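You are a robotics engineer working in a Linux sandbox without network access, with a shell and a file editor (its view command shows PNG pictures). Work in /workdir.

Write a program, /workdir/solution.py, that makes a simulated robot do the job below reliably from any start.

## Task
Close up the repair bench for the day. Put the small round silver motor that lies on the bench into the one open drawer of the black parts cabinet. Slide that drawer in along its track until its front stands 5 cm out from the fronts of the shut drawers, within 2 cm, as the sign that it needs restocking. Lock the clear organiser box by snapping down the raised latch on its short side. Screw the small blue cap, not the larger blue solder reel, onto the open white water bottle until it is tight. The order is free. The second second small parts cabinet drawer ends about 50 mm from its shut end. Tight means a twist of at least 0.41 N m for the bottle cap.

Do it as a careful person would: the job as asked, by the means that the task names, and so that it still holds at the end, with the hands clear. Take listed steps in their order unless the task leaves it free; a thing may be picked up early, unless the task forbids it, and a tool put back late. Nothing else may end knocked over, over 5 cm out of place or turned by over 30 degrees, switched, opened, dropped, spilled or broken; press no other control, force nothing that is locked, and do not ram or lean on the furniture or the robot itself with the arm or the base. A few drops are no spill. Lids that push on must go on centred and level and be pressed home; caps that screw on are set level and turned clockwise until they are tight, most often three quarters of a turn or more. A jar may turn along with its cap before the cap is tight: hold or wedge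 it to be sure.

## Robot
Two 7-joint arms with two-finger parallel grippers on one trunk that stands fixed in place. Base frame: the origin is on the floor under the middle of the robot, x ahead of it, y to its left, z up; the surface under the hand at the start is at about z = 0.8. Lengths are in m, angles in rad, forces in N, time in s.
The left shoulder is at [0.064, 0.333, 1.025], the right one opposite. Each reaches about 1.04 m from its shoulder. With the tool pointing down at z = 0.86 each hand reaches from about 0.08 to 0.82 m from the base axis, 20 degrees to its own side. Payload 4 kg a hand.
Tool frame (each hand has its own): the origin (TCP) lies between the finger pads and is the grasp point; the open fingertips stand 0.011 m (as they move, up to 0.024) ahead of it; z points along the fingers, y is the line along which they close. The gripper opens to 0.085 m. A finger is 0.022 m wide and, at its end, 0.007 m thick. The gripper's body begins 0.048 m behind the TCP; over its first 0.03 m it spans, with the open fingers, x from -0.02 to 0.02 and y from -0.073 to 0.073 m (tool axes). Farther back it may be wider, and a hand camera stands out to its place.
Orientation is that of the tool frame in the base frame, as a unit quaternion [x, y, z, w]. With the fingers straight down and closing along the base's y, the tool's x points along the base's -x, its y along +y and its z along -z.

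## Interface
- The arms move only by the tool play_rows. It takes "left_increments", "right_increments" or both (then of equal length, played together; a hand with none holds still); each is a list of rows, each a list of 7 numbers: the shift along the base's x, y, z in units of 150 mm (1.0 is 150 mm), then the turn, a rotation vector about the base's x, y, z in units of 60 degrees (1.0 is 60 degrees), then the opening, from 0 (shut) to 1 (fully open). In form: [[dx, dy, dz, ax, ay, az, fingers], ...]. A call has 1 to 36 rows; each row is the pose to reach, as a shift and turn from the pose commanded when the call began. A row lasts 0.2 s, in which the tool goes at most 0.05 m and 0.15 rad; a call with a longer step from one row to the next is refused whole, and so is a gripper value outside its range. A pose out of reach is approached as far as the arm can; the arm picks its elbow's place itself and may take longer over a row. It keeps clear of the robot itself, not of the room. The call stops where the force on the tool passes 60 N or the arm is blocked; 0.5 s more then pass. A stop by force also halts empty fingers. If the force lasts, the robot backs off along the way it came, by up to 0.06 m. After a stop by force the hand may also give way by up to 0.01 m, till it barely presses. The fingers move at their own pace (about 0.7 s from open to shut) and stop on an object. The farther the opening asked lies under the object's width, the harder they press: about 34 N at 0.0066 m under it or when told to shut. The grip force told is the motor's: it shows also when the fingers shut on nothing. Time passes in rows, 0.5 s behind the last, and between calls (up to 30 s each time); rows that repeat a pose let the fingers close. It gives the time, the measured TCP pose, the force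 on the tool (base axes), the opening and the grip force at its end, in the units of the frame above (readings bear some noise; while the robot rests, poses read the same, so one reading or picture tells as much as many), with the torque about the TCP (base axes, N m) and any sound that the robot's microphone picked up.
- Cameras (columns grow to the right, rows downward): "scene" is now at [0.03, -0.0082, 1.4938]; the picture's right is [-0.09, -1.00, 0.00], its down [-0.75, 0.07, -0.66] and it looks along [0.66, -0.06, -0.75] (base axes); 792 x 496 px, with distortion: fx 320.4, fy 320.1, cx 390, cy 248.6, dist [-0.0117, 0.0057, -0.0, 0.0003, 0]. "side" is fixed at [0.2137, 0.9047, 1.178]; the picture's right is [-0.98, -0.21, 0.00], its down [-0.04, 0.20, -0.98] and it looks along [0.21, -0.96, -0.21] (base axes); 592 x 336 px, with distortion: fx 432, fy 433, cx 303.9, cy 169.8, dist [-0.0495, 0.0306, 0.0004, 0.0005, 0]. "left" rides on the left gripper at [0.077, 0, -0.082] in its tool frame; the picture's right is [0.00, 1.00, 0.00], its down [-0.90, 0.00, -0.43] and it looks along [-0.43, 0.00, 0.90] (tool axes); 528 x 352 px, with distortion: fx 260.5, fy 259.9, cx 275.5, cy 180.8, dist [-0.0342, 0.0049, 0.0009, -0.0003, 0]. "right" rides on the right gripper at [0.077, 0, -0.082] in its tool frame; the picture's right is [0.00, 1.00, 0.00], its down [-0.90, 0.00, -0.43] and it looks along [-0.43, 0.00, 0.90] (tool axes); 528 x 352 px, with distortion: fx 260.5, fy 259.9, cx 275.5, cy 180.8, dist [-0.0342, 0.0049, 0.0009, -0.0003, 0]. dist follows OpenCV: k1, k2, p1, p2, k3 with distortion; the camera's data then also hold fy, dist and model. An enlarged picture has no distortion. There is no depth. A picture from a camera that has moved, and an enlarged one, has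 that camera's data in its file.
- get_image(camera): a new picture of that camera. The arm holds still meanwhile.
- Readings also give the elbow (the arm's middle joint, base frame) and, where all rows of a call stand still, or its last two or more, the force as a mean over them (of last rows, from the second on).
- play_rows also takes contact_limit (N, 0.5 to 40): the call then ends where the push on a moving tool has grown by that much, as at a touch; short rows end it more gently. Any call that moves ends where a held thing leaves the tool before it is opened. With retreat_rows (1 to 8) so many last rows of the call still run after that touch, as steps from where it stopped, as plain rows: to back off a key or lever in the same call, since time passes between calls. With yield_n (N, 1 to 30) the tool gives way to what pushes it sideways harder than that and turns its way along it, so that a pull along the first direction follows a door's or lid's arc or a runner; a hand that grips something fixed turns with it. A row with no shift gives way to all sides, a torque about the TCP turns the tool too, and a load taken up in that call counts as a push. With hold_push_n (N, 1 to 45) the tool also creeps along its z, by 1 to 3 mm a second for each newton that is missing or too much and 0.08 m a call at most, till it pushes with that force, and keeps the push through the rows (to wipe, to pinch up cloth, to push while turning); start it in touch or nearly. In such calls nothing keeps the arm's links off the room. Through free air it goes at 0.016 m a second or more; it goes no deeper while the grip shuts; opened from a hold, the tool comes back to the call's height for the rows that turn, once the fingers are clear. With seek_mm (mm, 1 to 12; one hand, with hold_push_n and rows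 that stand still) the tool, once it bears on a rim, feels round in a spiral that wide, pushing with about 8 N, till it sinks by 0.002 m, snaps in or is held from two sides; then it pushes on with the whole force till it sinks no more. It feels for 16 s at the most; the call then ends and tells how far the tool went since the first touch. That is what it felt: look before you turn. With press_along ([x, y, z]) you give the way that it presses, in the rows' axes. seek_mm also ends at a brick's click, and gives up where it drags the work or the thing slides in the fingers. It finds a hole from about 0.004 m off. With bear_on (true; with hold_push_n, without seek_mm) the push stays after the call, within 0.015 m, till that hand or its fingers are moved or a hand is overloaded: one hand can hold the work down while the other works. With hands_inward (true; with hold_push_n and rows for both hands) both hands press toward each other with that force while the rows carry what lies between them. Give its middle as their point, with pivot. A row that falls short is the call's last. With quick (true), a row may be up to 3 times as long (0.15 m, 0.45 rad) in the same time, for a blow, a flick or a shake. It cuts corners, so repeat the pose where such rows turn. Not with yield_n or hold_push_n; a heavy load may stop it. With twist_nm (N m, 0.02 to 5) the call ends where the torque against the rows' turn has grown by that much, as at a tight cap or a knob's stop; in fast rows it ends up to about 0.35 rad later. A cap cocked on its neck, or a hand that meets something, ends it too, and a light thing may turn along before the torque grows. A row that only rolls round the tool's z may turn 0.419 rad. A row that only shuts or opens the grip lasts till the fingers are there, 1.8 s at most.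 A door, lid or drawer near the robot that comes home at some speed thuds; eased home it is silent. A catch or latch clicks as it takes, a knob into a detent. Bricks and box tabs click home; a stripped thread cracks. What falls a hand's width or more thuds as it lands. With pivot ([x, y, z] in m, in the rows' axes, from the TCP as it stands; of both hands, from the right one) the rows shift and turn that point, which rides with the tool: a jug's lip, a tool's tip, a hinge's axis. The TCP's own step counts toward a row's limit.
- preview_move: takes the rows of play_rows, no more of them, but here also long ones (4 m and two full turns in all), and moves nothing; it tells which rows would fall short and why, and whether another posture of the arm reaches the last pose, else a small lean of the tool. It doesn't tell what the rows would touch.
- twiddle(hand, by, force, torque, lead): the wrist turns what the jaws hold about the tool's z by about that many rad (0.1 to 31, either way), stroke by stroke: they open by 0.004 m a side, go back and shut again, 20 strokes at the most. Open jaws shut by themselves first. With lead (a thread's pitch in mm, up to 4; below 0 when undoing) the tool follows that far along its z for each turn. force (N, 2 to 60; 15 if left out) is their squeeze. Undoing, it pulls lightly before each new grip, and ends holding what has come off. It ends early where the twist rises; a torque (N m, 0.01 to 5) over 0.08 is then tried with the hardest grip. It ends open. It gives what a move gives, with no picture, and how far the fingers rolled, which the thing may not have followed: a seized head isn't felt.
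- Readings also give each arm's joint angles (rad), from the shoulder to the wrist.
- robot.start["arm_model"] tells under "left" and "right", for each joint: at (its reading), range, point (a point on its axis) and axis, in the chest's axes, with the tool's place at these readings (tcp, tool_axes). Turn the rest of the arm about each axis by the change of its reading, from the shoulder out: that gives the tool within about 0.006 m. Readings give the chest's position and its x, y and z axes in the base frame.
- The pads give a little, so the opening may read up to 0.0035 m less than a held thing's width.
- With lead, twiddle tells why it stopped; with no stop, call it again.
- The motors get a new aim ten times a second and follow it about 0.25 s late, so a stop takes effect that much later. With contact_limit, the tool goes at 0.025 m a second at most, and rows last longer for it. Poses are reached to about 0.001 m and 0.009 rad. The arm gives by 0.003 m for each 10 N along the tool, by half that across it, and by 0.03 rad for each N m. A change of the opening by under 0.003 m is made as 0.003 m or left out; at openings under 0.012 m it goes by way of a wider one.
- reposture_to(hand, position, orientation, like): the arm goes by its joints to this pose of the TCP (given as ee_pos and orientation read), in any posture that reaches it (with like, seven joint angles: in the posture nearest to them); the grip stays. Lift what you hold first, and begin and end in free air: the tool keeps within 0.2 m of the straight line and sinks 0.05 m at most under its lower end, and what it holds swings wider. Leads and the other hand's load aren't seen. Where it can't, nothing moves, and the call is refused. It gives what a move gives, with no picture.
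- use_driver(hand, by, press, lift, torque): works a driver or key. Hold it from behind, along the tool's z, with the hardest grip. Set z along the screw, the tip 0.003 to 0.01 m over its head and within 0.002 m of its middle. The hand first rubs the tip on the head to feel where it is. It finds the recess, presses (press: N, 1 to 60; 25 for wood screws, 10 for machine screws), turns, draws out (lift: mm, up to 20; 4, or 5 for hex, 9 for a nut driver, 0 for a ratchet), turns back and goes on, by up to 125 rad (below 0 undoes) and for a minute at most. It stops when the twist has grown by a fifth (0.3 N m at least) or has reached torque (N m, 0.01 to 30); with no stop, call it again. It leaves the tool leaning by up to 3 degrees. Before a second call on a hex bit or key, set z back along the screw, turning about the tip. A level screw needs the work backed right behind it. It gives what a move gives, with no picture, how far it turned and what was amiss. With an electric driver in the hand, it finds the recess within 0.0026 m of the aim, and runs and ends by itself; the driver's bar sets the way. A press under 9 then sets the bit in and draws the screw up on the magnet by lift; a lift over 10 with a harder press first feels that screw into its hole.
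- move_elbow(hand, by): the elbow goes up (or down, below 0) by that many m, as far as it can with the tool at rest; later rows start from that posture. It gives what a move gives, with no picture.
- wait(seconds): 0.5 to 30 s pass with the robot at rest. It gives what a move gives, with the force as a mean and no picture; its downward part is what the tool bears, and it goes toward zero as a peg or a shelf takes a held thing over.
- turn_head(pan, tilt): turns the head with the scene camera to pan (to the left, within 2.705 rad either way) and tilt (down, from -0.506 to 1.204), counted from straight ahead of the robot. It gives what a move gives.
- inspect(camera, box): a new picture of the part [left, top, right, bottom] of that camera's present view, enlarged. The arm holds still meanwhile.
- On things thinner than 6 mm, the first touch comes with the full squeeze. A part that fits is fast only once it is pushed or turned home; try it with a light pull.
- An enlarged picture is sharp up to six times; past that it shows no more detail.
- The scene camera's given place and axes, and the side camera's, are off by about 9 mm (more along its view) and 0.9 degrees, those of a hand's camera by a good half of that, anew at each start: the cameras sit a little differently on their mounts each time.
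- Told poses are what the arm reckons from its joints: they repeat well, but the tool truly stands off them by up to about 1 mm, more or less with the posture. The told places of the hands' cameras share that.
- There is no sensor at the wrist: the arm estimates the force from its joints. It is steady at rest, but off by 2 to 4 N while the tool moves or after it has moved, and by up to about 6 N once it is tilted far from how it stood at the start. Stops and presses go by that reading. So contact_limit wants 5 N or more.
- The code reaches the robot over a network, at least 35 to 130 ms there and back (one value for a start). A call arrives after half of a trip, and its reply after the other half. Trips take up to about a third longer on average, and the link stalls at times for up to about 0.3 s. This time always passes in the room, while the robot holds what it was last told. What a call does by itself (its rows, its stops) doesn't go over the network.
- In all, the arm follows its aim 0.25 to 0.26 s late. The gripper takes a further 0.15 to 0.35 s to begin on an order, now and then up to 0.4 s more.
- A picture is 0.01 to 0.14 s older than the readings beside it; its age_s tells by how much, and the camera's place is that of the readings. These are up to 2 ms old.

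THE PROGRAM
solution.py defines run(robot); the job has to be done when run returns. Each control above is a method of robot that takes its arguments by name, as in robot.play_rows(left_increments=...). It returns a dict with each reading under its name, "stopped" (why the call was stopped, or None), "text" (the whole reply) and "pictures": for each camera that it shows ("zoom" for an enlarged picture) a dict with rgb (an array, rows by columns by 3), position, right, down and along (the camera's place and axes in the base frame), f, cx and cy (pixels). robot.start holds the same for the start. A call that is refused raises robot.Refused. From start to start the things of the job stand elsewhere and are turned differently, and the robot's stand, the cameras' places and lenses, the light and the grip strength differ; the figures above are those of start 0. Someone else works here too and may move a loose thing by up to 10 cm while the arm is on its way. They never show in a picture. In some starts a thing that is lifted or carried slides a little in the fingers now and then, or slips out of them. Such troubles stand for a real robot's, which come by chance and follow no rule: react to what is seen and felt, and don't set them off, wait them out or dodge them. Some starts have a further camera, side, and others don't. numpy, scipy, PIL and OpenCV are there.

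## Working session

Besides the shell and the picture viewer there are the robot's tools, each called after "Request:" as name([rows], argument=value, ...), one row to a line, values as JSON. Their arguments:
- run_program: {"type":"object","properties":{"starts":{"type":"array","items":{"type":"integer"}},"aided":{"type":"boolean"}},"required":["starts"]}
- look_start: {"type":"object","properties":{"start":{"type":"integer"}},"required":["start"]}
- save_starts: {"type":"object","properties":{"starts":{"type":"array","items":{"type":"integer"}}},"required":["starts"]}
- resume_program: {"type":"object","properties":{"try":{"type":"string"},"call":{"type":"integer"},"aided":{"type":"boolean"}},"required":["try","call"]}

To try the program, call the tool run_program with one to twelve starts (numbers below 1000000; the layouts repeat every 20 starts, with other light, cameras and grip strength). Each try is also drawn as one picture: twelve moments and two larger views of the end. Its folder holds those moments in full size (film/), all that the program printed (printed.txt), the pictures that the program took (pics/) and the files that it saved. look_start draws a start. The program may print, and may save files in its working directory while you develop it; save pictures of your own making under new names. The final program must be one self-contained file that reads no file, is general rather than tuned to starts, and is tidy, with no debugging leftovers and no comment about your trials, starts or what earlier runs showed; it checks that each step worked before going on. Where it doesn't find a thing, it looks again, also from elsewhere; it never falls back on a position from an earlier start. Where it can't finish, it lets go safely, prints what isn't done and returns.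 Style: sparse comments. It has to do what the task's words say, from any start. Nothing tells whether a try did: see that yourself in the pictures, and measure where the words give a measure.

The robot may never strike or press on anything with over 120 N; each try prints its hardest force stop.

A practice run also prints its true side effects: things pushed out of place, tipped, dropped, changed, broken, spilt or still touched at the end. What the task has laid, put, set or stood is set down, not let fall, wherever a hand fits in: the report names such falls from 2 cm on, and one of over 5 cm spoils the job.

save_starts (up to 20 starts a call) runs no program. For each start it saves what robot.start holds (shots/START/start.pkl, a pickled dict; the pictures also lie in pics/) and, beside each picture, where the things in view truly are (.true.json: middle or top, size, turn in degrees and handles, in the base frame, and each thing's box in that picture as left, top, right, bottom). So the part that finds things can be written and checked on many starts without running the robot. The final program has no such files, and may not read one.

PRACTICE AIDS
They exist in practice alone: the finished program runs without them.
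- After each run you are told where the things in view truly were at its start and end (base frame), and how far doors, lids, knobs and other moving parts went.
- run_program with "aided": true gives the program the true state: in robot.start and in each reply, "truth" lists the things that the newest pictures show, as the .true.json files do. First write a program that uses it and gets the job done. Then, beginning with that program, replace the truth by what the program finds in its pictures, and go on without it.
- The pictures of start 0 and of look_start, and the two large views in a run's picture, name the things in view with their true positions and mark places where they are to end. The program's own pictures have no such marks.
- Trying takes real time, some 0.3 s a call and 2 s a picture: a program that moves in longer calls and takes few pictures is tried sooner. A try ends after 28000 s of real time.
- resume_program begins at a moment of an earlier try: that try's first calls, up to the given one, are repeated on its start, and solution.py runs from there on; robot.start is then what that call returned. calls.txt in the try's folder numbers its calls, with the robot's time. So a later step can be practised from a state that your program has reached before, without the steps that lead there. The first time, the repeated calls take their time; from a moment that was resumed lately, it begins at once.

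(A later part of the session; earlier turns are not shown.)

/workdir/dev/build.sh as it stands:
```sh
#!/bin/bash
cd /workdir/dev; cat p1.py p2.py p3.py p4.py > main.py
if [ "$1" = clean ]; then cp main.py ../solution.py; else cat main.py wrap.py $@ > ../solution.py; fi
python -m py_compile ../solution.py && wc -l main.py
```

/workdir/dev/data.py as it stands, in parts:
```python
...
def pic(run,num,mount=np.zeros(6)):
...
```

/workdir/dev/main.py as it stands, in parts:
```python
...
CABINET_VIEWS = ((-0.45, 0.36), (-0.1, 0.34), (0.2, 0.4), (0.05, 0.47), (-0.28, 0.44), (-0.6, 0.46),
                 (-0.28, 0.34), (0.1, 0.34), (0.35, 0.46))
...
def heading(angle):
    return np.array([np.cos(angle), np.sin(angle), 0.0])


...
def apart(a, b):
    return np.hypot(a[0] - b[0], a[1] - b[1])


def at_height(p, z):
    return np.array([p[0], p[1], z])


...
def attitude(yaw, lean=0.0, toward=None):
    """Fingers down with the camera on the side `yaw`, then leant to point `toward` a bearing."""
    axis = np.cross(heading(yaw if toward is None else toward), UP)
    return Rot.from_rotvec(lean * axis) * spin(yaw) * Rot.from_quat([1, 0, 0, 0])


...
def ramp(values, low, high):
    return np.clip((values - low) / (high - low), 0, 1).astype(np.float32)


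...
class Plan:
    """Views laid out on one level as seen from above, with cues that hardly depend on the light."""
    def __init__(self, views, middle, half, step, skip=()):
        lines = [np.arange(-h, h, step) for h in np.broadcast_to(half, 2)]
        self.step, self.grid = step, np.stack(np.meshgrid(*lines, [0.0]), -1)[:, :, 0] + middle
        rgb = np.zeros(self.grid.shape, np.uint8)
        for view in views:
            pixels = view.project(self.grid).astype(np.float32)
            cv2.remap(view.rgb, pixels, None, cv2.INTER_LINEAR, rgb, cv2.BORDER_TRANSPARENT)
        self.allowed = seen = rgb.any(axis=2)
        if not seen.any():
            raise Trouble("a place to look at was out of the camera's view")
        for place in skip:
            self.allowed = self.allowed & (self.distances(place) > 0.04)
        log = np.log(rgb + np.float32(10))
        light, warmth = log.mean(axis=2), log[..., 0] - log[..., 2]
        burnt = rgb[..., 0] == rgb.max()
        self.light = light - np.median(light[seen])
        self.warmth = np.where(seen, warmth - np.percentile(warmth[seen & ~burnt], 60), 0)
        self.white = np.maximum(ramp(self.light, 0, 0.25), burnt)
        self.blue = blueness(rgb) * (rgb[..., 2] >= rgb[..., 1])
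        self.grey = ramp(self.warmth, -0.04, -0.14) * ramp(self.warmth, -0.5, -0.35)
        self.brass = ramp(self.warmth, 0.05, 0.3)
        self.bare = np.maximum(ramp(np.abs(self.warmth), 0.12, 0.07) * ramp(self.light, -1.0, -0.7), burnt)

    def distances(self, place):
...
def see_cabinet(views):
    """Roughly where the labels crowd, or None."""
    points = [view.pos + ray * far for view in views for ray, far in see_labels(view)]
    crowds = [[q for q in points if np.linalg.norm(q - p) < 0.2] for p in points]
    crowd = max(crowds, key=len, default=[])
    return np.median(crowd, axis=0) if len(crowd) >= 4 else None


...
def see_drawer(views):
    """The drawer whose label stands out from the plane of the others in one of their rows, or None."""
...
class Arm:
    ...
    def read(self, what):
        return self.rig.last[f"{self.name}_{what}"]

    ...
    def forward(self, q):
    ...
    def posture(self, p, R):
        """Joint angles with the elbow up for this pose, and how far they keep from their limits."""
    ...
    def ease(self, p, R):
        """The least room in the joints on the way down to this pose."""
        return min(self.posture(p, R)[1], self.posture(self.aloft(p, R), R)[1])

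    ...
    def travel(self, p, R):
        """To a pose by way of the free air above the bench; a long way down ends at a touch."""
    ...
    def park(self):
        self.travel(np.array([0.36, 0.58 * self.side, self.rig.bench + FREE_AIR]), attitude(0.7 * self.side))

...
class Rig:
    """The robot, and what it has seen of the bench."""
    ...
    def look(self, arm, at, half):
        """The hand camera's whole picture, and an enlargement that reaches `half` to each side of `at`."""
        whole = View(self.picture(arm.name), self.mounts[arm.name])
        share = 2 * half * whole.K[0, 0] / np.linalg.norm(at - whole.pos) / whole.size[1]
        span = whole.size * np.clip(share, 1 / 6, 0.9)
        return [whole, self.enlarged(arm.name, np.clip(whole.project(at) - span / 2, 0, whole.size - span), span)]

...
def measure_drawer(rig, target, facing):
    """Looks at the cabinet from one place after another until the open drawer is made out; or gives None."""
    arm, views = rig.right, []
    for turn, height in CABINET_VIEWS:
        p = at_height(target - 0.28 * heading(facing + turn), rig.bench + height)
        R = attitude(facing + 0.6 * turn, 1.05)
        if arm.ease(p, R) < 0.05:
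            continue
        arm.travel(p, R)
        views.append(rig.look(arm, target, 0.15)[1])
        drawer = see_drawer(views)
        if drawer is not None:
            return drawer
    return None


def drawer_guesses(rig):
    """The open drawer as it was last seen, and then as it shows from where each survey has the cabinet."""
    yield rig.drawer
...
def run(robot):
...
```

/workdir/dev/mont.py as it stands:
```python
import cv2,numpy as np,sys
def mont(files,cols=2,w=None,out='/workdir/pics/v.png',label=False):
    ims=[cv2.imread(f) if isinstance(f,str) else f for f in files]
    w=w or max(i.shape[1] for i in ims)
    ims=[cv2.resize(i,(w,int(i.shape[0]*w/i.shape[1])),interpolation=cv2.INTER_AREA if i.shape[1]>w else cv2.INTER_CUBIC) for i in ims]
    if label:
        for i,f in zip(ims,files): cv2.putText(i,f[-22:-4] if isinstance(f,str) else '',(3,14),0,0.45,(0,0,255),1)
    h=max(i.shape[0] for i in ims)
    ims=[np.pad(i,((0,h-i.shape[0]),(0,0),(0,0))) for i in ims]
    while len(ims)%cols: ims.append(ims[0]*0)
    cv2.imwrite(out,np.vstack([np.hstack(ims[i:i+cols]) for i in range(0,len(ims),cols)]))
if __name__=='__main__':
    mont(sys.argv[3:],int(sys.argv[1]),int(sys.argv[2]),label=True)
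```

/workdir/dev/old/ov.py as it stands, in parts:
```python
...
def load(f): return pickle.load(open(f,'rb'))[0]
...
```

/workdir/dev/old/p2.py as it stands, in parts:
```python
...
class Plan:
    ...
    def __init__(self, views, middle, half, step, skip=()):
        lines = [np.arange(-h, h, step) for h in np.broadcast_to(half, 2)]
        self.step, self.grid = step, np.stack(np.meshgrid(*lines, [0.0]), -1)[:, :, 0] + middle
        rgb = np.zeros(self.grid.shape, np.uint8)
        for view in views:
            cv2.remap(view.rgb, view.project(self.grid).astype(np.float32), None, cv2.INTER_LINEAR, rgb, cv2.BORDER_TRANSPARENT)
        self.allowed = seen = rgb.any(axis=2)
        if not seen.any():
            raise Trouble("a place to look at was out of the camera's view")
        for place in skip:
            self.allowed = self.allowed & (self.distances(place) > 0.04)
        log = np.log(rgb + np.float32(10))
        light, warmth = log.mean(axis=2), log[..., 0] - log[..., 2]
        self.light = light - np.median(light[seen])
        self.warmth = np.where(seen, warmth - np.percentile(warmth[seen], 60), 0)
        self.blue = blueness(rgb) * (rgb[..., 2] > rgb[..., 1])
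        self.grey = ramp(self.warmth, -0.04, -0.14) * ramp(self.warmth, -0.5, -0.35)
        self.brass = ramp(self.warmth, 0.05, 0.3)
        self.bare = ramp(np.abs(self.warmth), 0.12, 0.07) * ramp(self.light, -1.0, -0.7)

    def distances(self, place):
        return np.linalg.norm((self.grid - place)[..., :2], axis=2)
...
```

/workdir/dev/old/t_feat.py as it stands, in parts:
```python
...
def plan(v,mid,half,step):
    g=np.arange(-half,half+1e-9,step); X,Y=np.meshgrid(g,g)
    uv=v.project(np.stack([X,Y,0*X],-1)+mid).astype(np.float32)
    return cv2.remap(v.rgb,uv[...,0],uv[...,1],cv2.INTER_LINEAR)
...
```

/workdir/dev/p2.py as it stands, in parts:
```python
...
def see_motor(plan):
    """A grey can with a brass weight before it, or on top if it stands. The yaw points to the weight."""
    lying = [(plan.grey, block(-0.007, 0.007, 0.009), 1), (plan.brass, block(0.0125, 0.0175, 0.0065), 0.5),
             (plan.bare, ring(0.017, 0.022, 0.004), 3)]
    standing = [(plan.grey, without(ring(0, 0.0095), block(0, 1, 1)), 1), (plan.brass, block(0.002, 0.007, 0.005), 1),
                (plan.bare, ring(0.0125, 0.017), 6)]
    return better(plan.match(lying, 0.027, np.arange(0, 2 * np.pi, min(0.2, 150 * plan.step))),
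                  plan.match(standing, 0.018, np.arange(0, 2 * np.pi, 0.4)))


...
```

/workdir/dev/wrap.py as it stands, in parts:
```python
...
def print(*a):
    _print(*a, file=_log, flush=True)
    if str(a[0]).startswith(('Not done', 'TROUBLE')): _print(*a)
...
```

View /workdir/pics/v.png

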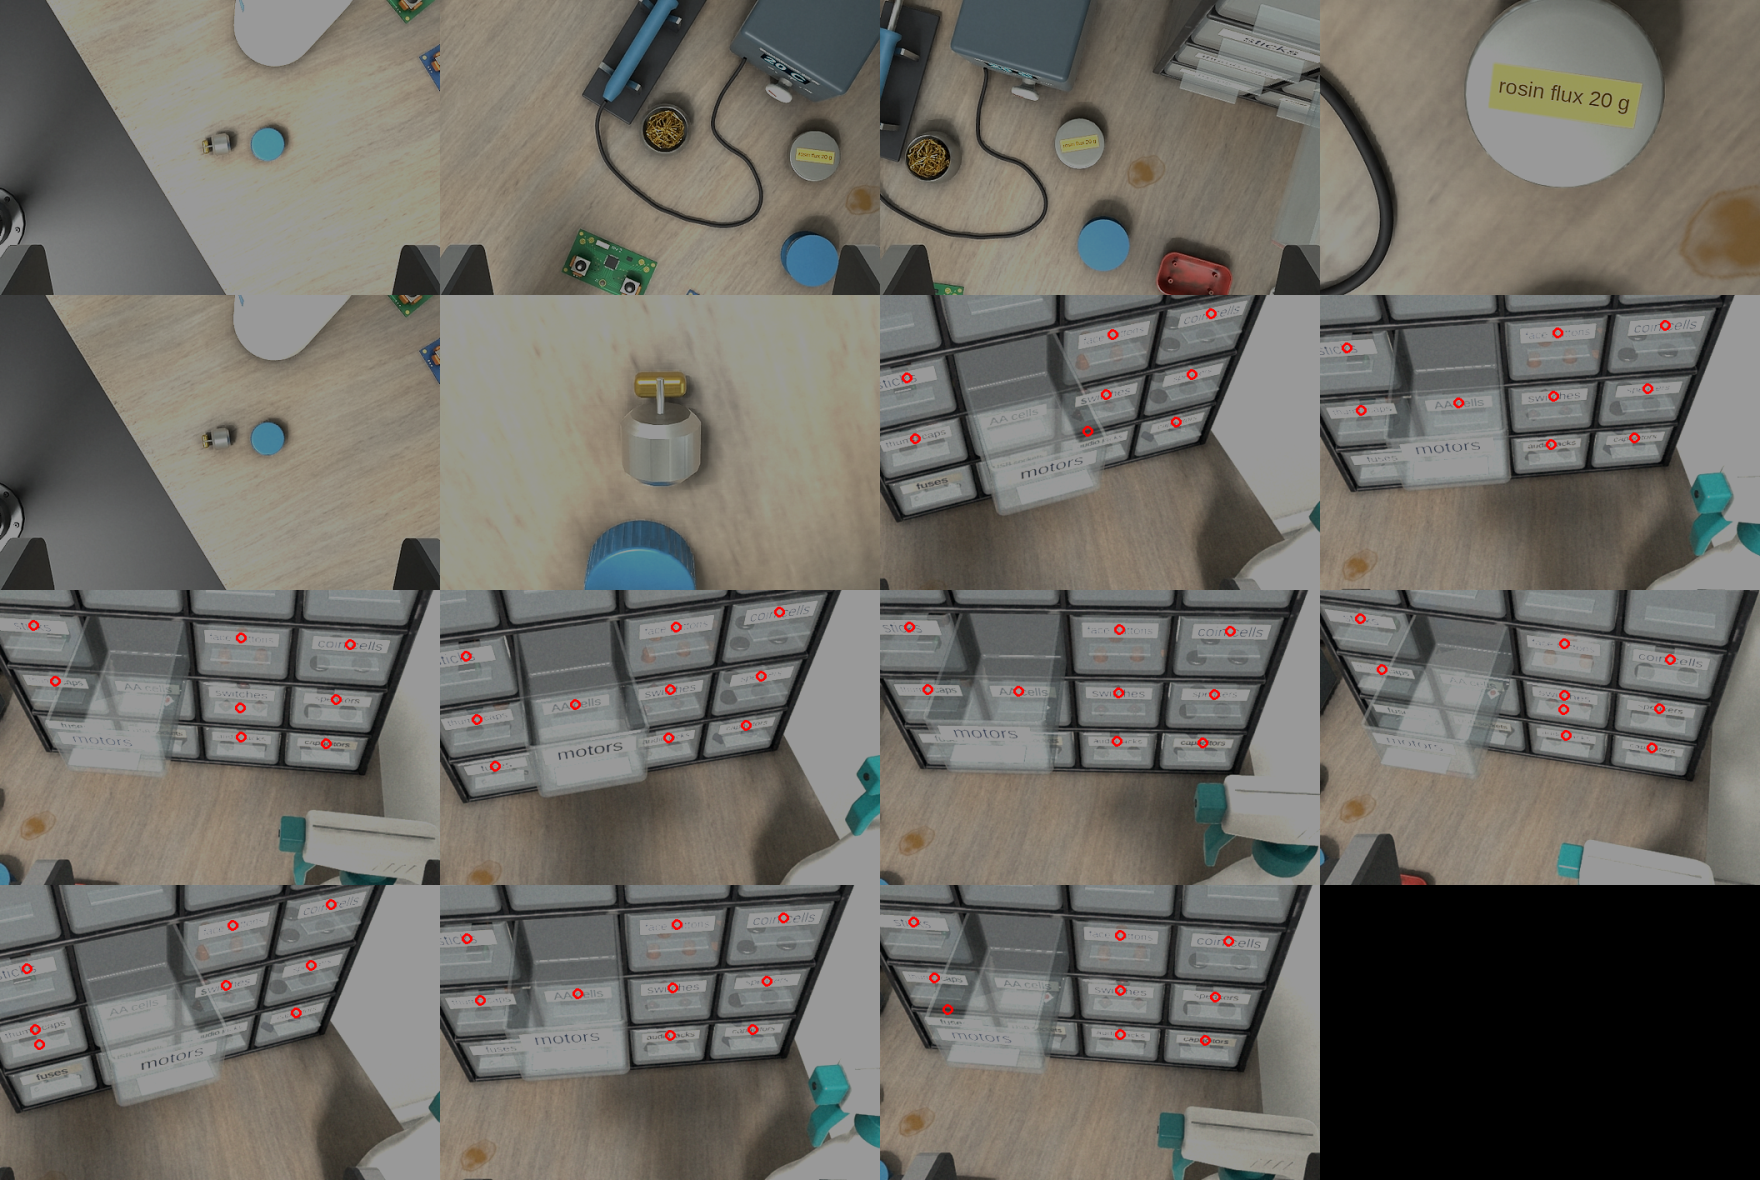

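```bash
cd /workdir/dev; python - <<'E'
def sub(f,a,b):
    s=open(f).read(); assert s.count(a)==1,(f,a,s.count(a)); open(f,'w').write(s.replace(a,b))
sub('p2.py','''np.percentile(warmth[seen & ~burnt], 60), 0)''','''max(np.percentile(warmth[seen], 60), 0.1), 0)''')
sub('p2.py','''        self.bare = np.maximum(ramp(np.abs(self.warmth), 0.12, 0.07) * ramp(self.light, -1.0, -0.7), burnt)
''','''        self.bare = ramp(np.abs(self.warmth), 0.12, 0.07) * ramp(self.light, -1.0, -0.7)
        self.bare[burnt & (self.light < 0.15)] = 1
''')
sub('p4.py','''    """Looks at the cabinet from one place after another until the open drawer is made out; or gives None."""
    arm, views = rig.right, []
    for turn, height in CABINET_VIEWS:
        p = at_height(target - 0.28 * heading(facing + turn), rig.bench + height)
        R = attitude(facing + 0.6 * turn, 1.05)
        if arm.ease(p, R) < 0.05:
            continue
        arm.travel(p, R)
        views.append(rig.look(arm, target, 0.15)[1])
        drawer = see_drawer(views)
        if drawer is not None:
            return drawer
    return None
''','''    """Looks at the cabinet from one place after another until the open drawer is made out; or gives None."""
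    for arm in (rig.right, rig.left):
        views = []
        for turn, height in CABINET_VIEWS:
            p = at_height(target - 0.28 * heading(facing + turn), rig.bench + height)
            R = attitude(facing + 0.6 * turn, 1.05)
            if arm.ease(p, R) < 0.05:
                continue
            arm.travel(p, R)
            views.append(rig.look(arm, target, 0.15)[1])
            drawer = see_drawer(views)
            if drawer is not None:
                rig.left.park()
                return drawer
        arm.park()
    return None
''')
E
./build.sh; python - <<'E'
from data import *
import main as M
class Rb: start=pickle.load(open('/workdir/shots/0/start.pkl','rb'))
rig=M.Rig(Rb)
for tx,ty in ((0.72,-0.33),(0.82,-0.33),(0.86,-0.33),(0.72,-0.23),(0.82,-0.23)):
    o=[]
    for turn,h in M.CABINET_VIEWS:
        p=M.at_height(np.array([tx,ty,1])-0.28*M.heading(turn),0.8+h); R=M.attitude(0.6*turn,1.05)
        q,e=rig.left.posture(p,R); pts=rig.left.forward(q)[2]
        o.append(f'{e:.2f}')
        if turn==-0.1: el=pts[3],pts[5]
    print(tx,ty,o,'elbow',el[0],'wrist',el[1])
E
time timeout 500 python t_replay.py '043*' 226,222,196 - | cut -c1-125
```

```text
1241 main.py
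0.72 -0.33 ['1.11', '0.58', '-1.00', '-1.00', '0.70', '1.09', '0.93', '-1.00', '-1.00'] elbow [0.12 0.02 1.31] wrist [ 0.17 -0.29  1.29]
0.82 -0.33 ['1.03', '0.38', '-1.00', '-1.00', '0.51', '0.91', '0.83', '-1.00', '-1.00'] elbow [0.18 0.01 1.28] wrist [ 0.27 -0.29  1.29]
0.86 -0.33 ['0.95', '0.23', '-1.00', '-1.00', '0.39', '0.80', '0.74', '-1.00', '-1.00'] elbow [0.2  0.   1.25] wrist [ 0.31 -0.29  1.29]
0.72 -0.23 ['0.83', '0.85', '-0.17', '0.28', '0.90', '0.97', '0.98', '0.62', '-1.00'] elbow [0.11 0.11 1.38] wrist [ 0.17 -0.19  1.29]
0.82 -0.23 ['0.98', '0.95', '-1.00', '-1.00', '0.97', '1.14', '1.11', '0.47', '-1.00'] elbow [0.16 0.1  1.36] wrist [ 0.27 -0.19  1.29]
226,222,196
202 bottle:0.31,0.30 organi:0.25,0.29 latch:0.80/1.6,0.81/0.7 motor:0.63 motorF:0.64 circle:0.1,0.1,0.7,0.7,0.7,0.7 cap:1.00 
500 bottle:0.09,0.10 organi:0.29,0.23 latch:0.79/1.0,0.83/0.5 motor:0.69,0.65 motorF:0.49,0.66 circle:0.2,0.3,NO,0.4,0.2,0.2 
531 bottle:0.34,0.32 organi:0.09!10,0.09!12 latch:NO,NO motor:0.74 motorF:0.62 circle:0.2,0.2,NO,0.6,0.6,0.5 cap:0.98 capped:
533 bottle:0.39,0.36 organi:0.36,0.39 latch:0.83/1.6,0.88/0.5 motor:0.19!30 motorF:0.14!25 circle:0.1,0.1,0.6,0.7,0.6,0.6 cap
536 bottle:0.18,0.19 organi:0.17!3,0.31!3 latch:0.82/0.7,0.87/0.0 motor:0.60 motorF:0.61 circle:0.1,0.1,1.2,1.2,1.3,1.2 cap:1
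538 bottle:0.21,0.23 organi:0.37,0.45 latch:0.85/1.6,0.86/0.7 motor:0.42!29 motorF:0.20 circle:0.0,0.1,1.3,1.3,1.3,1.3 cap:1.
551 bottle:0.37,0.49 organi:0.42,0.43 latch:0.86/0.0,0.88/0.0 motor:0.71 motorF:0.50 circle:0.1,0.1,0.4,0.3,0.4,0.5 cap:0.98 
569 bottle:0.25,0.35 organi:0.29,0.31 latch:0.82/1.1,0.88/0.7 motor:0.74,0.12!26 motorF:0.82,0.82 circle:0.0,0.1,0.5,0.6,0.4,
573 bottle:0.34,0.42 organi:0.43,0.46 latch:0.87/0.5,0.87/0.5 motor:0.52 motorF:0.15 circle:0.1,0.0,0.8,0.8,0.8,0.9 cap:1.00 
583 bottle:0.31,0.30 organi:0.31,0.33 latch:0.81/1.5,0.81/0.7 motor:0.60 motorF:0.37 circle:0.1,0.1,NO,0.6,0.5,0.4 cap:1.00 c
-
202 bottle:0.58,0.61 organi:0.39,0.43 latch:0.88/0.5,0.88/0.0 motor:0.63 motorF:0.67 circle:0.1,0.1,0.8,0.7,0.7,0.8 cap:1.00 
500 bottle:0.28,0.31 organi:0.33,0.35 latch:0.84/0.5,0.83/0.0 motor:0.73,0.71 motorF:0.67,0.67 circle:0.1,0.1,0.2,0.2,0.2,0.2
531 bottle:0.52,0.49 organi:0.47,0.48 latch:0.88/0.5,0.90/0.0 motor:0.77 motorF:0.63 circle:0.1,0.1,0.5,0.6,0.6,0.5 cap:1.00 
533 bottle:0.52,0.49 organi:0.36,0.37 latch:0.89/0.0,0.90/0.0 motor:0.54 motorF:0.17 circle:0.1,0.0,0.6,0.6,0.7,0.6 cap:1.00 
536 bottle:0.36,0.35 organi:0.43,0.45 latch:0.86/0.5,0.87/0.0 motor:0.69 motorF:0.70 circle:0.1,0.1,1.2,1.2,1.3,1.2 cap:1.00 
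538 bottle:0.32,0.33 organi:0.45,0.45 latch:0.89/0.5,0.86/0.0 motor:0.50 motorF:0.66 circle:0.0,0.1,1.2,1.3,1.2,1.2 cap:1.00 
551 bottle:0.48,0.63 organi:0.42,0.44 latch:0.86/0.0,0.89/0.0 motor:0.75 motorF:0.60 circle:0.1,0.0,0.4,0.4,0.4,0.5 cap:1.00 
569 bottle:0.31,0.42 organi:0.42,0.43 latch:0.87/0.5,0.90/0.0 motor:0.80,0.79 motorF:0.82,0.83 circle:0.0,0.0,0.5,0.6,0.5,0.5
573 bottle:0.38,0.46 organi:0.43,0.46 latch:0.88/0.0,0.88/0.0 motor:0.59 motorF:0.20 circle:0.1,0.0,0.8,0.8,0.8,0.8 cap:1.00 
583 bottle:0.51,0.50 organi:0.39,0.38 latch:0.90/0.5,0.86/0.0 motor:0.72 motorF:0.53 circle:0.0,0.1,0.6,0.5,0.5,0.5 cap:1.00 
real	1m52.438s
user	3m28.744s
sys	0m4.279s
```

```bash
cd /workdir/dev; python - <<'E'
def sub(f,a,b):
    s=open(f).read(); assert s.count(a)==1,(f,a,s.count(a)); open(f,'w').write(s.replace(a,b))
sub('p2.py','''max(np.percentile(warmth[seen], 60), 0.1), 0)''','''max(np.percentile(warmth[seen & ~burnt], 60), 0.1), 0)''')
sub('p2.py','''        self.bare = ramp(np.abs(self.warmth), 0.12, 0.07) * ramp(self.light, -1.0, -0.7)
        self.bare[burnt & (self.light < 0.15)] = 1
''','''        self.glare = burnt & (self.light < 0.15)  # the bench itself is burnt out
        self.bare = np.maximum(ramp(np.abs(self.warmth), 0.12, 0.07) * ramp(self.light, -1.0, -0.7), self.glare)
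''')
sub('p2.py','''    lying = [(plan.grey, block''','''    grey = plan.grey * ~plan.glare
    lying = [(grey, block''')
sub('p2.py','''standing = [(plan.grey, without''','''standing = [(grey, without''')
E
./build.sh; time timeout 500 python t_replay.py '043*' 226,222,196 - | cut -c1-95; sed -n '/^class Plan/,/def distances/p' p2.py
```

```text
1242 main.py
226,222,196
202 bottle:0.31,0.30 organi:0.29,0.33 latch:0.80/1.6,0.81/0.7 motor:0.64 motorF:0.50 circle:0.1
500 bottle:0.09,0.10 organi:0.31,0.26 latch:0.78/1.0,0.82/0.7 motor:0.45,0.42 motorF:0.19,0.50 
531 bottle:0.34,0.32 organi:0.10!10,0.13!12 latch:NO,NO motor:0.42 motorF:0.34 circle:0.2,0.2,N
533 bottle:0.39,0.36 organi:0.38,0.40 latch:0.82/2.1,0.88/0.5 motor:0.03!67 motorF:0.01!25 circ
536 bottle:0.18,0.19 organi:0.25!3,0.37!3 latch:0.83/0.7,0.87/0.0 motor:0.46 motorF:0.43 circle
538 bottle:0.21,0.23 organi:0.40,0.46 latch:0.84/1.6,0.86/0.7 motor:0.02!10 motorF:0.47 circle:
551 bottle:0.37,0.49 organi:0.42,0.43 latch:0.86/0.0,0.88/0.0 motor:0.34 motorF:0.22 circle:0.1
569 bottle:0.25,0.35 organi:0.33,0.35 latch:0.81/1.1,0.89/0.7 motor:0.76,0.25 motorF:0.82,0.83 
573 bottle:0.34,0.42 organi:0.44,0.48 latch:0.86/0.5,0.88/0.5 motor:0.53 motorF:0.02 circle:0.1
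583 bottle:0.31,0.30 organi:0.36,0.38 latch:0.80/1.6,NO motor:0.63 motorF:0.21 circle:0.1,0.1,N
-
202 bottle:0.58,0.61 organi:0.39,0.43 latch:0.88/0.5,0.88/0.0 motor:0.63 motorF:0.67 circle:0.1
500 bottle:0.28,0.31 organi:0.33,0.35 latch:0.84/0.5,0.83/0.0 motor:0.73,0.71 motorF:0.67,0.67 
531 bottle:0.52,0.49 organi:0.47,0.49 latch:0.88/0.5,0.90/0.0 motor:0.77 motorF:0.63 circle:0.1
533 bottle:0.52,0.49 organi:0.36,0.37 latch:0.89/0.0,0.90/0.0 motor:0.54 motorF:0.17 circle:0.1
536 bottle:0.36,0.35 organi:0.43,0.45 latch:0.86/0.5,0.87/0.0 motor:0.69 motorF:0.70 circle:0.1
538 bottle:0.32,0.33 organi:0.45,0.45 latch:0.89/0.5,0.86/0.0 motor:0.50 motorF:0.66 circle:0.0
551 bottle:0.48,0.63 organi:0.42,0.44 latch:0.86/0.0,0.89/0.0 motor:0.75 motorF:0.60 circle:0.1
569 bottle:0.31,0.42 organi:0.42,0.43 latch:0.87/0.5,0.90/0.0 motor:0.80,0.79 motorF:0.83,0.83 
573 bottle:0.38,0.46 organi:0.44,0.47 latch:0.88/0.0,0.88/0.0 motor:0.59 motorF:0.20 circle:0.1
583 bottle:0.51,0.50 organi:0.39,0.38 latch:0.90/0.5,0.86/0.0 motor:0.72 motorF:0.53 circle:0.0
class Plan:
    """Views laid out on one level as seen from above, with cues that hardly depend on the light."""

    def __init__(self, views, middle, half, step, skip=()):
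        lines = [np.arange(-h, h, step) for h in np.broadcast_to(half, 2)]
        self.step, self.grid = step, np.stack(np.meshgrid(*lines, [0.0]), -1)[:, :, 0] + middle
        rgb = np.zeros(self.grid.shape, np.uint8)
        for view in views:
            pixels = view.project(self.grid).astype(np.float32)
            cv2.remap(view.rgb, pixels, None, cv2.INTER_LINEAR, rgb, cv2.BORDER_TRANSPARENT)
        self.allowed = seen = rgb.any(axis=2)
        if not seen.any():
            raise Trouble("a place to look at was out of the camera's view")
        for place in skip:
            self.allowed = self.allowed & (self.distances(place) > 0.04)
        log = np.log(rgb + np.float32(10))
        light, warmth = log.mean(axis=2), log[..., 0] - log[..., 2]
        burnt = rgb[..., 0] == rgb.max()
        self.light = light - np.median(light[seen])
        self.warmth = np.where(seen, warmth - max(np.percentile(warmth[seen & ~burnt], 60), 0.1), 0)
        self.white = np.maximum(ramp(self.light, 0, 0.25), burnt)
        self.blue = blueness(rgb) * (rgb[..., 2] >= rgb[..., 1])
        self.grey = ramp(self.warmth, -0.04, -0.14) * ramp(self.warmth, -0.5, -0.35)
        self.brass = ramp(self.warmth, 0.05, 0.3)
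        self.glare = burnt & (self.light < 0.15)  # the bench itself is burnt out
        self.bare = np.maximum(ramp(np.abs(self.warmth), 0.12, 0.07) * ramp(self.light, -1.0, -0.7), self.glare)

    def distances(self, place):
real	2m1.061s
user	3m43.804s
sys	0m4.900s
```

```bash
cd /workdir/dev; python - <<'E'
def sub(f,a,b):
    s=open(f).read(); assert s.count(a)==1,(f,a,s.count(a)); open(f,'w').write(s.replace(a,b))
sub('p2.py','''    grey = plan.grey * ~plan.glare
    lying = [(grey, block''','''    lying = [(plan.grey, block''')
sub('p2.py','''standing = [(grey, without''','''standing = [(plan.grey, without''')
sub('p2.py','''        self.glare = burnt & (self.light < 0.15)  # the bench itself is burnt out
        self.bare = np.maximum(ramp(np.abs(self.warmth), 0.12, 0.07) * ramp(self.light, -1.0, -0.7), self.glare)
''','''        self.bare = ramp(np.abs(self.warmth), 0.12, 0.07) * ramp(self.light, -1.0, -0.7)
        self.bare[burnt & (self.light < 0.15)] = 1  # the bench itself is burnt out there
''')
E
cat > x_left.py <<'E'

# ======== development: the right camera never makes out the drawer
TRIES = 2
_sd = see_drawer
def see_drawer(views):
    return _sd(views) if _who[0] == "left" else None
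_who = [None]
_lk = Rig.look
def _lk2(self, arm, at, half):
    _who[0] = arm.name; return _lk(self, arm, at, half)
Rig.look = _lk2
def lock_box(rig): pass
def cap_bottle(rig): pass
E
./build.sh x_left.py
```

```text
1241 main.py
```

Request:
run_program(starts=[551,517,502], aided=true)

```text
start 551: the program ran to its end; ended at 531 s after 312 calls; force stops 0; side effects: none; picture: runs/046_start551/film.png
truly, at the start (base frame, m): rumble motor middle [0.471, -0.286, 0.81], turned -62.0 degrees; second second small parts cabinet drawer inside top [0.837, -0.332, 0.958], turned -90.0 degrees; second second small parts cabinet drawer middle [0.835, -0.332, 0.975], slid to 0.1248 (shut 0.0, open 0.125); organiser latch middle [0.647, 0.265, 0.845], turned to 80.0 degrees (shut 0.0, open 80.0); water bottle middle [0.384, 0.163, 0.914], turned -161.0 degrees; bottle cap middle [0.37, -0.09, 0.808], turned -90.0 degrees
truly, at the end (base frame, m): rumble motor middle [0.906, -0.34, 0.968], turned -6.0 degrees; second second small parts cabinet drawer inside top [0.91, -0.332, 0.958], turned -90.0 degrees; second second small parts cabinet drawer middle [0.908, -0.332, 0.975], slid to 0.0515 (shut 0.0, open 0.125); organiser latch middle [0.647, 0.265, 0.845], turned to 80.0 degrees (shut 0.0, open 80.0); water bottle middle [0.384, 0.163, 0.914], turned -161.0 degrees; spray bottle trigger middle [0.665, -0.488, 1.025], turned to -0.0 degrees (shut 0.0, open 20.0); tested stamp middle [0.55, -0.435, 0.838], turned 0.0 degrees; repair ticket middle [0.55, -0.53, 0.8], turned -90.0 degrees; spray bottle middle [0.665, -0.525, 0.935], turned -90.0 degrees; direction pad middle [0.577, 0.502, 0.806], turned -90.0 degrees; compartment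 divider middle [0.59, 0.457, 0.821], turned -90.0 degrees; flex film bag middle [0.609, 0.432, 0.841], its own corners [[0.584, 0.469, 0.842], [0.588, 0.392, 0.837], [0.627, 0.402, 0.842], [0.636, 0.466, 0.841]], 100% lying open; direction pad middle [0.594, 0.476, 0.806], turned -65.0 degrees; flex film bag middle [0.616, 0.423, 0.84], its own corners [[0.581, 0.474, 0.841], [0.584, 0.377, 0.835], [0.648, 0.374, 0.841], [0.652, 0.467, 0.837]], 100% lying open; organiser lid middle [0.637, 0.397, 0.849], turned to -0.0 degrees (shut 0.0, open 185.0)
truly, parts that move: second second small parts cabinet drawer slides from 0 (shut) to 125 (open) mm: 124.8 at the start, 51.5 to 124.8 on the way, 51.5 at the end; organiser latch turns from 0 (shut) to 80 (open) degrees: 80 at the start, 80 to 80 on the way, 80 at the end; spray bottle trigger turns from 0 (shut) to 20 (open) degrees: -0 at the start, -0 to -0 on the way, -0 at the end; organiser lid turns from 0 (shut) to 185 (open) degrees: -0 at the start, -0 to -0 on the way, -0 at the end; top left small parts cabinet drawer slides from 0 (shut) to 125 (open) mm: 0 at the start, 0 to 0 on the way, 0 at the end; top second small parts cabinet drawer slides from 0 (shut) to 125 (open) mm: 0 at the start, 0 to 0 on the way, 0 at the end; top third small parts cabinet drawer slides from 0 (shut) to 125 (open) mm: 0 at the start, 0 to 0 on the way, 0 at the end; second left small parts cabinet drawer slides from 0 (shut) to 125 (open) mm: 0 at the start, 0 to 0 on the way, 0 at the end

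start 517: the program ran to its end; ended at 536 s after 317 calls; force stops 0; side effects: none; picture: runs/046_start517/film.png
truly, at the start (base frame, m): rumble motor middle [0.224, -0.063, 0.81], turned 157.0 degrees; second second small parts cabinet drawer inside top [0.737, -0.332, 0.958], turned -90.0 degrees; second second small parts cabinet drawer middle [0.735, -0.332, 0.975], slid to 0.1248 (shut 0.0, open 0.125); organiser latch middle [0.547, 0.265, 0.845], turned to 80.0 degrees (shut 0.0, open 80.0); water bottle middle [0.342, 0.012, 0.914], turned 156.0 degrees; bottle cap middle [0.27, -0.09, 0.808], turned -90.0 degrees; spray bottle trigger middle [0.565, -0.488, 1.025], turned to -0.0 degrees (shut 0.0, open 20.0); circuit board middle [0.48, -0.14, 0.809], turned -90.0 degrees; rear cover middle [0.48, -0.28, 0.808], turned -101.0 degrees
truly, at the end (base frame, m): rumble motor middle [0.803, -0.331, 0.968], turned 2.0 degrees; second second small parts cabinet drawer inside top [0.809, -0.332, 0.958], turned -90.0 degrees; second second small parts cabinet drawer middle [0.807, -0.332, 0.975], slid to 0.0524 (shut 0.0, open 0.125); organiser latch middle [0.547, 0.265, 0.845], turned to 80.0 degrees (shut 0.0, open 80.0); water bottle middle [0.342, 0.012, 0.914], turned 156.0 degrees; spray bottle trigger middle [0.565, -0.488, 1.025], turned to -0.0 degrees (shut 0.0, open 20.0); spray bottle middle [0.565, -0.525, 0.935], turned -90.0 degrees; tested stamp middle [0.45, -0.435, 0.838], turned 0.0 degrees; repair ticket middle [0.45, -0.53, 0.8], turned -90.0 degrees; direction pad middle [0.477, 0.502, 0.806], turned -90.0 degrees; compartment divider middle [0.49, 0.457, 0.821], turned -90.0 degrees; flex film bag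 middle [0.509, 0.432, 0.841], its own corners [[0.484, 0.469, 0.842], [0.488, 0.392, 0.837], [0.527, 0.402, 0.842], [0.536, 0.466, 0.841]], 100% lying open; flex film bag middle [0.516, 0.423, 0.84], its own corners [[0.481, 0.474, 0.841], [0.484, 0.377, 0.835], [0.548, 0.374, 0.841], [0.552, 0.467, 0.837]], 100% lying open; direction pad middle [0.494, 0.476, 0.806], turned -65.0 degrees; organiser lid middle [0.537, 0.397, 0.849], turned to -0.0 degrees (shut 0.0, open 185.0); battery cover middle [0.534, 0.449, 0.805], turned -91.0 degrees
truly, parts that move: second second small parts cabinet drawer slides from 0 (shut) to 125 (open) mm: 124.8 at the start, 52.4 to 124.8 on the way, 52.4 at the end; organiser latch turns from 0 (shut) to 80 (open) degrees: 80 at the start, 80 to 80 on the way, 80 at the end; spray bottle trigger turns from 0 (shut) to 20 (open) degrees: -0 at the start, -0 to -0 on the way, -0 at the end; organiser lid turns from 0 (shut) to 185 (open) degrees: -0 at the start, -0 to -0 on the way, -0 at the end; top left small parts cabinet drawer slides from 0 (shut) to 125 (open) mm: 0 at the start, 0 to 0 on the way, 0 at the end; top second small parts cabinet drawer slides from 0 (shut) to 125 (open) mm: 0 at the start, 0 to 0 on the way, 0 at the end; second left small parts cabinet drawer slides from 0 (shut) to 125 (open) mm: 0 at the start, 0 to 0 on the way, 0 at the end; top third small parts cabinet drawer slides from 0 (shut) to 125 (open) mm: 0 at the start, 0 to 0 on the way, 0 at the end

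start 502: the program ran to its end; ended at 530 s after 316 calls; force stops 0; side effects: none; picture: runs/046_start502/film.png
truly, at the start (base frame, m): rumble motor middle [0.465, -0.201, 0.81], turned 159.0 degrees; second second small parts cabinet drawer inside top [0.837, -0.232, 0.958], turned -90.0 degrees; second second small parts cabinet drawer middle [0.835, -0.232, 0.975], slid to 0.1248 (shut 0.0, open 0.125); organiser latch middle [0.647, 0.365, 0.845], turned to 80.0 degrees (shut 0.0, open 80.0); water bottle middle [0.413, 0.336, 0.914], turned 168.0 degrees; bottle cap middle [0.37, 0.01, 0.808], turned -90.0 degrees
truly, at the end (base frame, m): rumble motor middle [0.905, -0.252, 0.968], turned -26.0 degrees; second second small parts cabinet drawer inside top [0.911, -0.232, 0.958], turned -90.0 degrees; second second small parts cabinet drawer middle [0.909, -0.232, 0.975], slid to 0.0507 (shut 0.0, open 0.125); organiser latch middle [0.647, 0.365, 0.845], turned to 80.0 degrees (shut 0.0, open 80.0); water bottle middle [0.413, 0.336, 0.914], turned 168.0 degrees; spray bottle trigger middle [0.665, -0.388, 1.025], turned to -0.0 degrees (shut 0.0, open 20.0); flex film bag middle [0.609, 0.532, 0.841], its own corners [[0.584, 0.569, 0.842], [0.588, 0.492, 0.837], [0.627, 0.502, 0.842], [0.636, 0.566, 0.841]], 100% lying open; flex film bag middle [0.616, 0.523, 0.84], its own corners [[0.581, 0.574, 0.841], [0.584, 0.477, 0.835], [0.648, 0.474, 0.841], [0.652, 0.567, 0.837]], 100% lying open; direction pad middle [0.577, 0.602, 0.806], turned -90.0 degrees; direction pad middle [0.594, 0.576, 0.806], turned -65.0 degrees; organiser lid middle [0.637, 0.497, 0.849], turned to -0.0 degrees (shut 0.0, open 185.0); compartment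 divider middle [0.59, 0.441, 0.821], turned -90.0 degrees; repair ticket middle [0.55, -0.43, 0.8], turned -90.0 degrees; spray bottle middle [0.665, -0.425, 0.935], turned -90.0 degrees; glossy ribbed trigger middle [0.63, 0.457, 0.834], turned -90.0 degrees; parts organiser middle [0.637, 0.503, 0.821], turned -90.0 degrees
truly, parts that move: second second small parts cabinet drawer slides from 0 (shut) to 125 (open) mm: 124.8 at the start, 50.7 to 124.8 on the way, 50.7 at the end; organiser latch turns from 0 (shut) to 80 (open) degrees: 80 at the start, 80 to 80 on the way, 80 at the end; spray bottle trigger turns from 0 (shut) to 20 (open) degrees: -0 at the start, -0 to -0 on the way, -0 at the end; organiser lid turns from 0 (shut) to 185 (open) degrees: -0 at the start, -0 to -0 on the way, -0 at the end; top second small parts cabinet drawer slides from 0 (shut) to 125 (open) mm: 0 at the start, 0 to 0 on the way, 0 at the end; top left small parts cabinet drawer slides from 0 (shut) to 125 (open) mm: 0 at the start, 0 to 0 on the way, 0 at the end; top third small parts cabinet drawer slides from 0 (shut) to 125 (open) mm: 0 at the start, 0 to 0 on the way, 0 at the end; top right small parts cabinet drawer slides from 0 (shut) to 125 (open) mm: 0 at the start, 0 to 0 on the way, 0 at the end
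```

```bash
cd /workdir/dev; cat > t_survey.py <<'E'
from data import *
import main as M
from multiprocessing import Pool
cv2.setNumThreads(1)
def one(run):
    k=int(run.split('start')[1])%20; T={}
    for f in glob.glob(f'/workdir/shots/{k}/pics/*.true.json')+glob.glob(f'/workdir/shots/{500+k}/pics/*.true.json'):
        d=json.load(open(f)); d=d if isinstance(d,list) else d.get('things',d.get('truth'))
        for t in d: T[t['name']]=np.array(t.get('middle',t.get('top')))
    n=min(int(p.split('/')[-1].split('_')[0]) for p in glob.glob(f'/workdir/runs/{run}/pics/*_scene.png') if '000_' not in p)
    V=[pic(run,n+i) for i in range(10)]; o=[]
    box=T['organiser latch']+[0,0.13,0]
    for th,at in ((M.MOTOR,T['rumble motor']),(M.CAP,T['bottle cap']),(M.NECK,T['water bottle']),(M.BOX,box)):
        f=th.see(M.Plan(V,np.array([0.5,0,0.8+th.level]),(0.42,0.75),th.step)); e=M.apart(f.at,at)
        o.append(f'{f.score:.2f}'+('' if e<0.06 else f'!{f.at[:2]}'))
    o.append(str(M.see_cabinet(V)))
    return run+' '+' '.join(o)
with Pool(2) as P:
    for r in P.imap(one,[d.split('/')[-1] for p in sys.argv[1:] for d in sorted(glob.glob(f'/workdir/runs/{p}'))]): print(r,flush=True)
E
time timeout 570 python t_survey.py '043*' '035*'
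```

```text
multiprocessing.pool.RemoteTraceback: 
"""
Traceback (most recent call last):
  File "/workdir/dev/t_survey.py", line 12, in one
    box=T['organiser latch']+[0,0.13,0]
        ~~~~~~~~~~~~~~~~~~~~^~~~~~~~~~~
TypeError: unsupported operand type(s) for +: 'NoneType' and 'float'
"""

The above exception was the direct cause of the following exception:

Traceback (most recent call last):
  File "/workdir/dev/t_survey.py", line 19, in <module>
    for r in P.imap(one,[d.split('/')[-1] for p in sys.argv[1:] for d in sorted(glob.glob(f'/workdir/runs/{p}'))]): print(r,flush=True)
             ~~~~~~^^^^^^^^^^^^^^^^^^^^^^^^^^^^^^^^^^^^^^^^^^^^^^^^^^^^^^^^^^^^^^^^^^^^^^^^^^^^^^^^^^^^^^^^^^^^^^^
TypeError: unsupported operand type(s) for +: 'NoneType' and 'float'

real	0m3.798s
user	0m4.456s
sys	0m1.561s
```

```bash
cd /workdir/dev; head -c 500 ../shots/502/pics/000_scene.true.json
```

```text
{"time_s": 0.0, "things": [{"name": "rumble motor", "centre": [0.465, -0.201, 0.81], "size": [0.028, 0.02, 0.02], "yaw": 159.0, "tilt": 0, "foot_top_z": [0.8, 0.82], "box": [521, 332, 533, 345]}, {"name": "second second small parts cabinet drawer inside", "top": [0.837, -0.232, 0.958], "size": [0.083, 0.145], "yaw": -90.0}, {"name": "second second small parts cabinet drawer", "centre": [0.835, -0.232, 0.975], "handles": [[0.752, -0.232, 0.99]], "moves": "slides", "axis": [-1.0, 0.0, 0.0], "now":
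```

```bash
cd /workdir/dev; sed -i "s/t.get('middle',t.get('top'))/t.get('centre',t.get('top'))/" t_survey.py; time timeout 570 python t_survey.py '043*' '035*'
```

```text
043_start202 0.31 0.84 0.26 0.36 [ 0.86 -0.31  0.91]
043_start500 0.67 0.96 0.18 0.44 [ 0.8  -0.36  0.95]
043_start531 0.57 0.89 0.21 0.42 [ 0.82 -0.38  0.95]
043_start533 0.56 0.92 0.20 0.33 [ 0.86 -0.31  1.01]
043_start536 0.55 0.96 0.17 0.37 [ 0.81 -0.36  0.95]
043_start538 0.60 0.92 0.25 0.29 [ 0.8  -0.37  0.96]
043_start551 0.57 0.81 0.26 0.25 [ 0.85 -0.41  0.98]
043_start569 0.26 0.99 0.11 0.47 [ 0.74 -0.36  1.02]
043_start573 0.48 0.87 0.23 0.33 [ 0.86 -0.31  1.03]
043_start583 0.57 0.86 0.18 0.36 [ 0.85 -0.27  0.96]
035_start108 0.62 0.94 0.23 0.28 [ 0.79 -0.42  0.95]
035_start109 0.34 0.99 0.17 0.42 [ 0.75 -0.36  1.01]
035_start110 0.72 0.90 0.23 0.27 [ 0.79 -0.31  1.04]
035_start111 0.52 0.92 0.19 0.41 [ 0.84 -0.33  0.95]
035_start112 0.63 0.96 0.30 0.35 [ 0.8  -0.36  0.96]
035_start113 0.56 0.91 0.25 0.31 [ 0.85 -0.3   0.98]
035_start114 0.50 0.96 0.21 0.35 [ 0.8  -0.35  0.95]
035_start116 0.66 0.97 0.17 0.42 [ 0.8  -0.35  0.95]
035_start117 0.61 0.99 0.19 0.38 [ 0.76 -0.41  0.99]
035_start118 0.61 0.93 0.27 0.28 [ 0.81 -0.36  0.98]
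035_start119 0.35 0.96 0.17 0.35 [ 0.86 -0.35  0.91]
035_start124 0.43 0.95 0.21 0.40 [ 0.8  -0.35  0.98]
real	4m42.455s
user	8m17.364s
sys	0m34.916s
```

```bash
cd /workdir/dev; ./build.sh clean; cp ../solution.py final_2.py; md5sum ../solution.py; diff final_1.py final_2.py; awk 'length>120' ../solution.py | wc -l; python -m pyflakes ../solution.py 2>&1 | head
```

```text
1241 main.py
a1e1afd836104c91125a07894001f1ed  ../solution.py
18a19
> BENCH_RGB = np.array([140, 133, 120])  # the bench's colour in a picture that is well exposed and has no cast
243a245
>         burnt = rgb[..., 0] == rgb.max()
245,246c247,249
<         self.warmth = np.where(seen, warmth - np.percentile(warmth[seen], 60), 0)
<         self.blue = blueness(rgb) * (rgb[..., 2] > rgb[..., 1])
---
>         self.warmth = np.where(seen, warmth - max(np.percentile(warmth[seen & ~burnt], 60), 0.1), 0)
>         self.white = np.maximum(ramp(self.light, 0, 0.25), burnt)
>         self.blue = blueness(rgb) * (rgb[..., 2] >= rgb[..., 1])
249a253
>         self.bare[burnt & (self.light < 0.15)] = 1  # the bench itself is burnt out there
304c308
<     white = ramp(plan.light, 0, 0.25) * plain
---
>     white = plan.white * plain
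314c318
<     white = ramp(plan.light, 0, 0.25) * (1 - plan.blue)
---
>     white = plan.white * (1 - plan.blue)
399,401c403,406
<     grey, found = cv2.cvtColor(view.rgb, cv2.COLOR_RGB2GRAY), []
<     for level in range(240, 80, -5):
<         mask = (grey > level).astype(np.uint8)
---
>     red, found = view.rgb[..., 0], []
>     burnt = red.max()
>     for level in burnt * np.arange(0.995, 0.32, -0.018):
>         mask = (red > level).astype(np.uint8)
406,407c411,412
<                 ink, paper = np.percentile(grey[inside], [5, 80])
<                 if 0.45 < mask[inside].mean() < 0.95 and ink < 0.78 * paper:
---
>                 ink, paper = np.percentile(red[inside], [5, 80])
>                 if 0.45 < mask[inside].mean() < 0.95 and ink < (0.9 if paper == burnt else 0.78) * paper:
660a666,667
>         self.gains = {camera: BENCH_RGB / np.median(robot.start["pictures"][camera]["rgb"], axis=(0, 1))
>                       for camera in self.mounts}
663a671
>         self.failures = 0  # of the present step
678a687,691
>     def balanced(self, camera, data):
>         """A picture without its camera's own brightness and cast; what is burnt out stays colourless."""
>         gains = self.gains[camera]
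>         return {**data, "rgb": np.minimum(data["rgb"] * gains, 255 * min(1, *gains)).round().astype(np.uint8)}
> 
680c693
<         return self.robot.get_image(camera=camera)["pictures"][camera]
---
>         return self.balanced(camera, self.robot.get_image(camera=camera)["pictures"][camera])
684c697,698
<         return View(self.robot.inspect(camera=camera, box=box)["pictures"]["zoom"], self.mounts[camera])
---
>         zoom = self.robot.inspect(camera=camera, box=box)["pictures"]["zoom"]
>         return View(self.balanced(camera, zoom), self.mounts[camera])
812c826
<         pictures = [rig.robot.start["pictures"][arm.name]]
---
>         pictures = [rig.balanced(arm.name, rig.robot.start["pictures"][arm.name])]
872,882c886,899
<     arm, views = rig.right, []
<     for turn, height in CABINET_VIEWS:
<         p = at_height(target - 0.28 * heading(facing + turn), rig.bench + height)
<         R = attitude(facing + 0.6 * turn, 1.05)
<         if arm.ease(p, R) < 0.05:
<             continue
<         arm.travel(p, R)
<         views.append(rig.look(arm, target, 0.15)[1])
<         drawer = see_drawer(views)
<         if drawer is not None:
<             return drawer
---
>     for arm in (rig.right, rig.left):
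>         views = []
>         for turn, height in CABINET_VIEWS:
>             p = at_height(target - 0.28 * heading(facing + turn), rig.bench + height)
>             R = attitude(facing + 0.6 * turn, 1.05)
>             if arm.ease(p, R) < 0.05:
>                 continue
>             arm.travel(p, R)
>             views.append(rig.look(arm, target, 0.15)[1])
>             drawer = see_drawer(views)
>             if drawer is not None:
>                 rig.left.park()
>                 return drawer
>         arm.park()
980c997,998
<         turns = sorted(np.arange(-2.4, 2.5, 0.2), key=lambda a: abs(a - 1))
---
>         # After a failure from another side, in case glare hid the cap's edge.
>         turns = sorted(np.arange(-2.4, 2.5, 0.2), key=lambda a: abs(a - 1 + rig.failures % 4))
1202c1220,1221
<     for _ in range(TRIES):
---
>     for failures in range(TRIES):
>         rig.failures = failures
0
python3.13: No module named pyflakes
```

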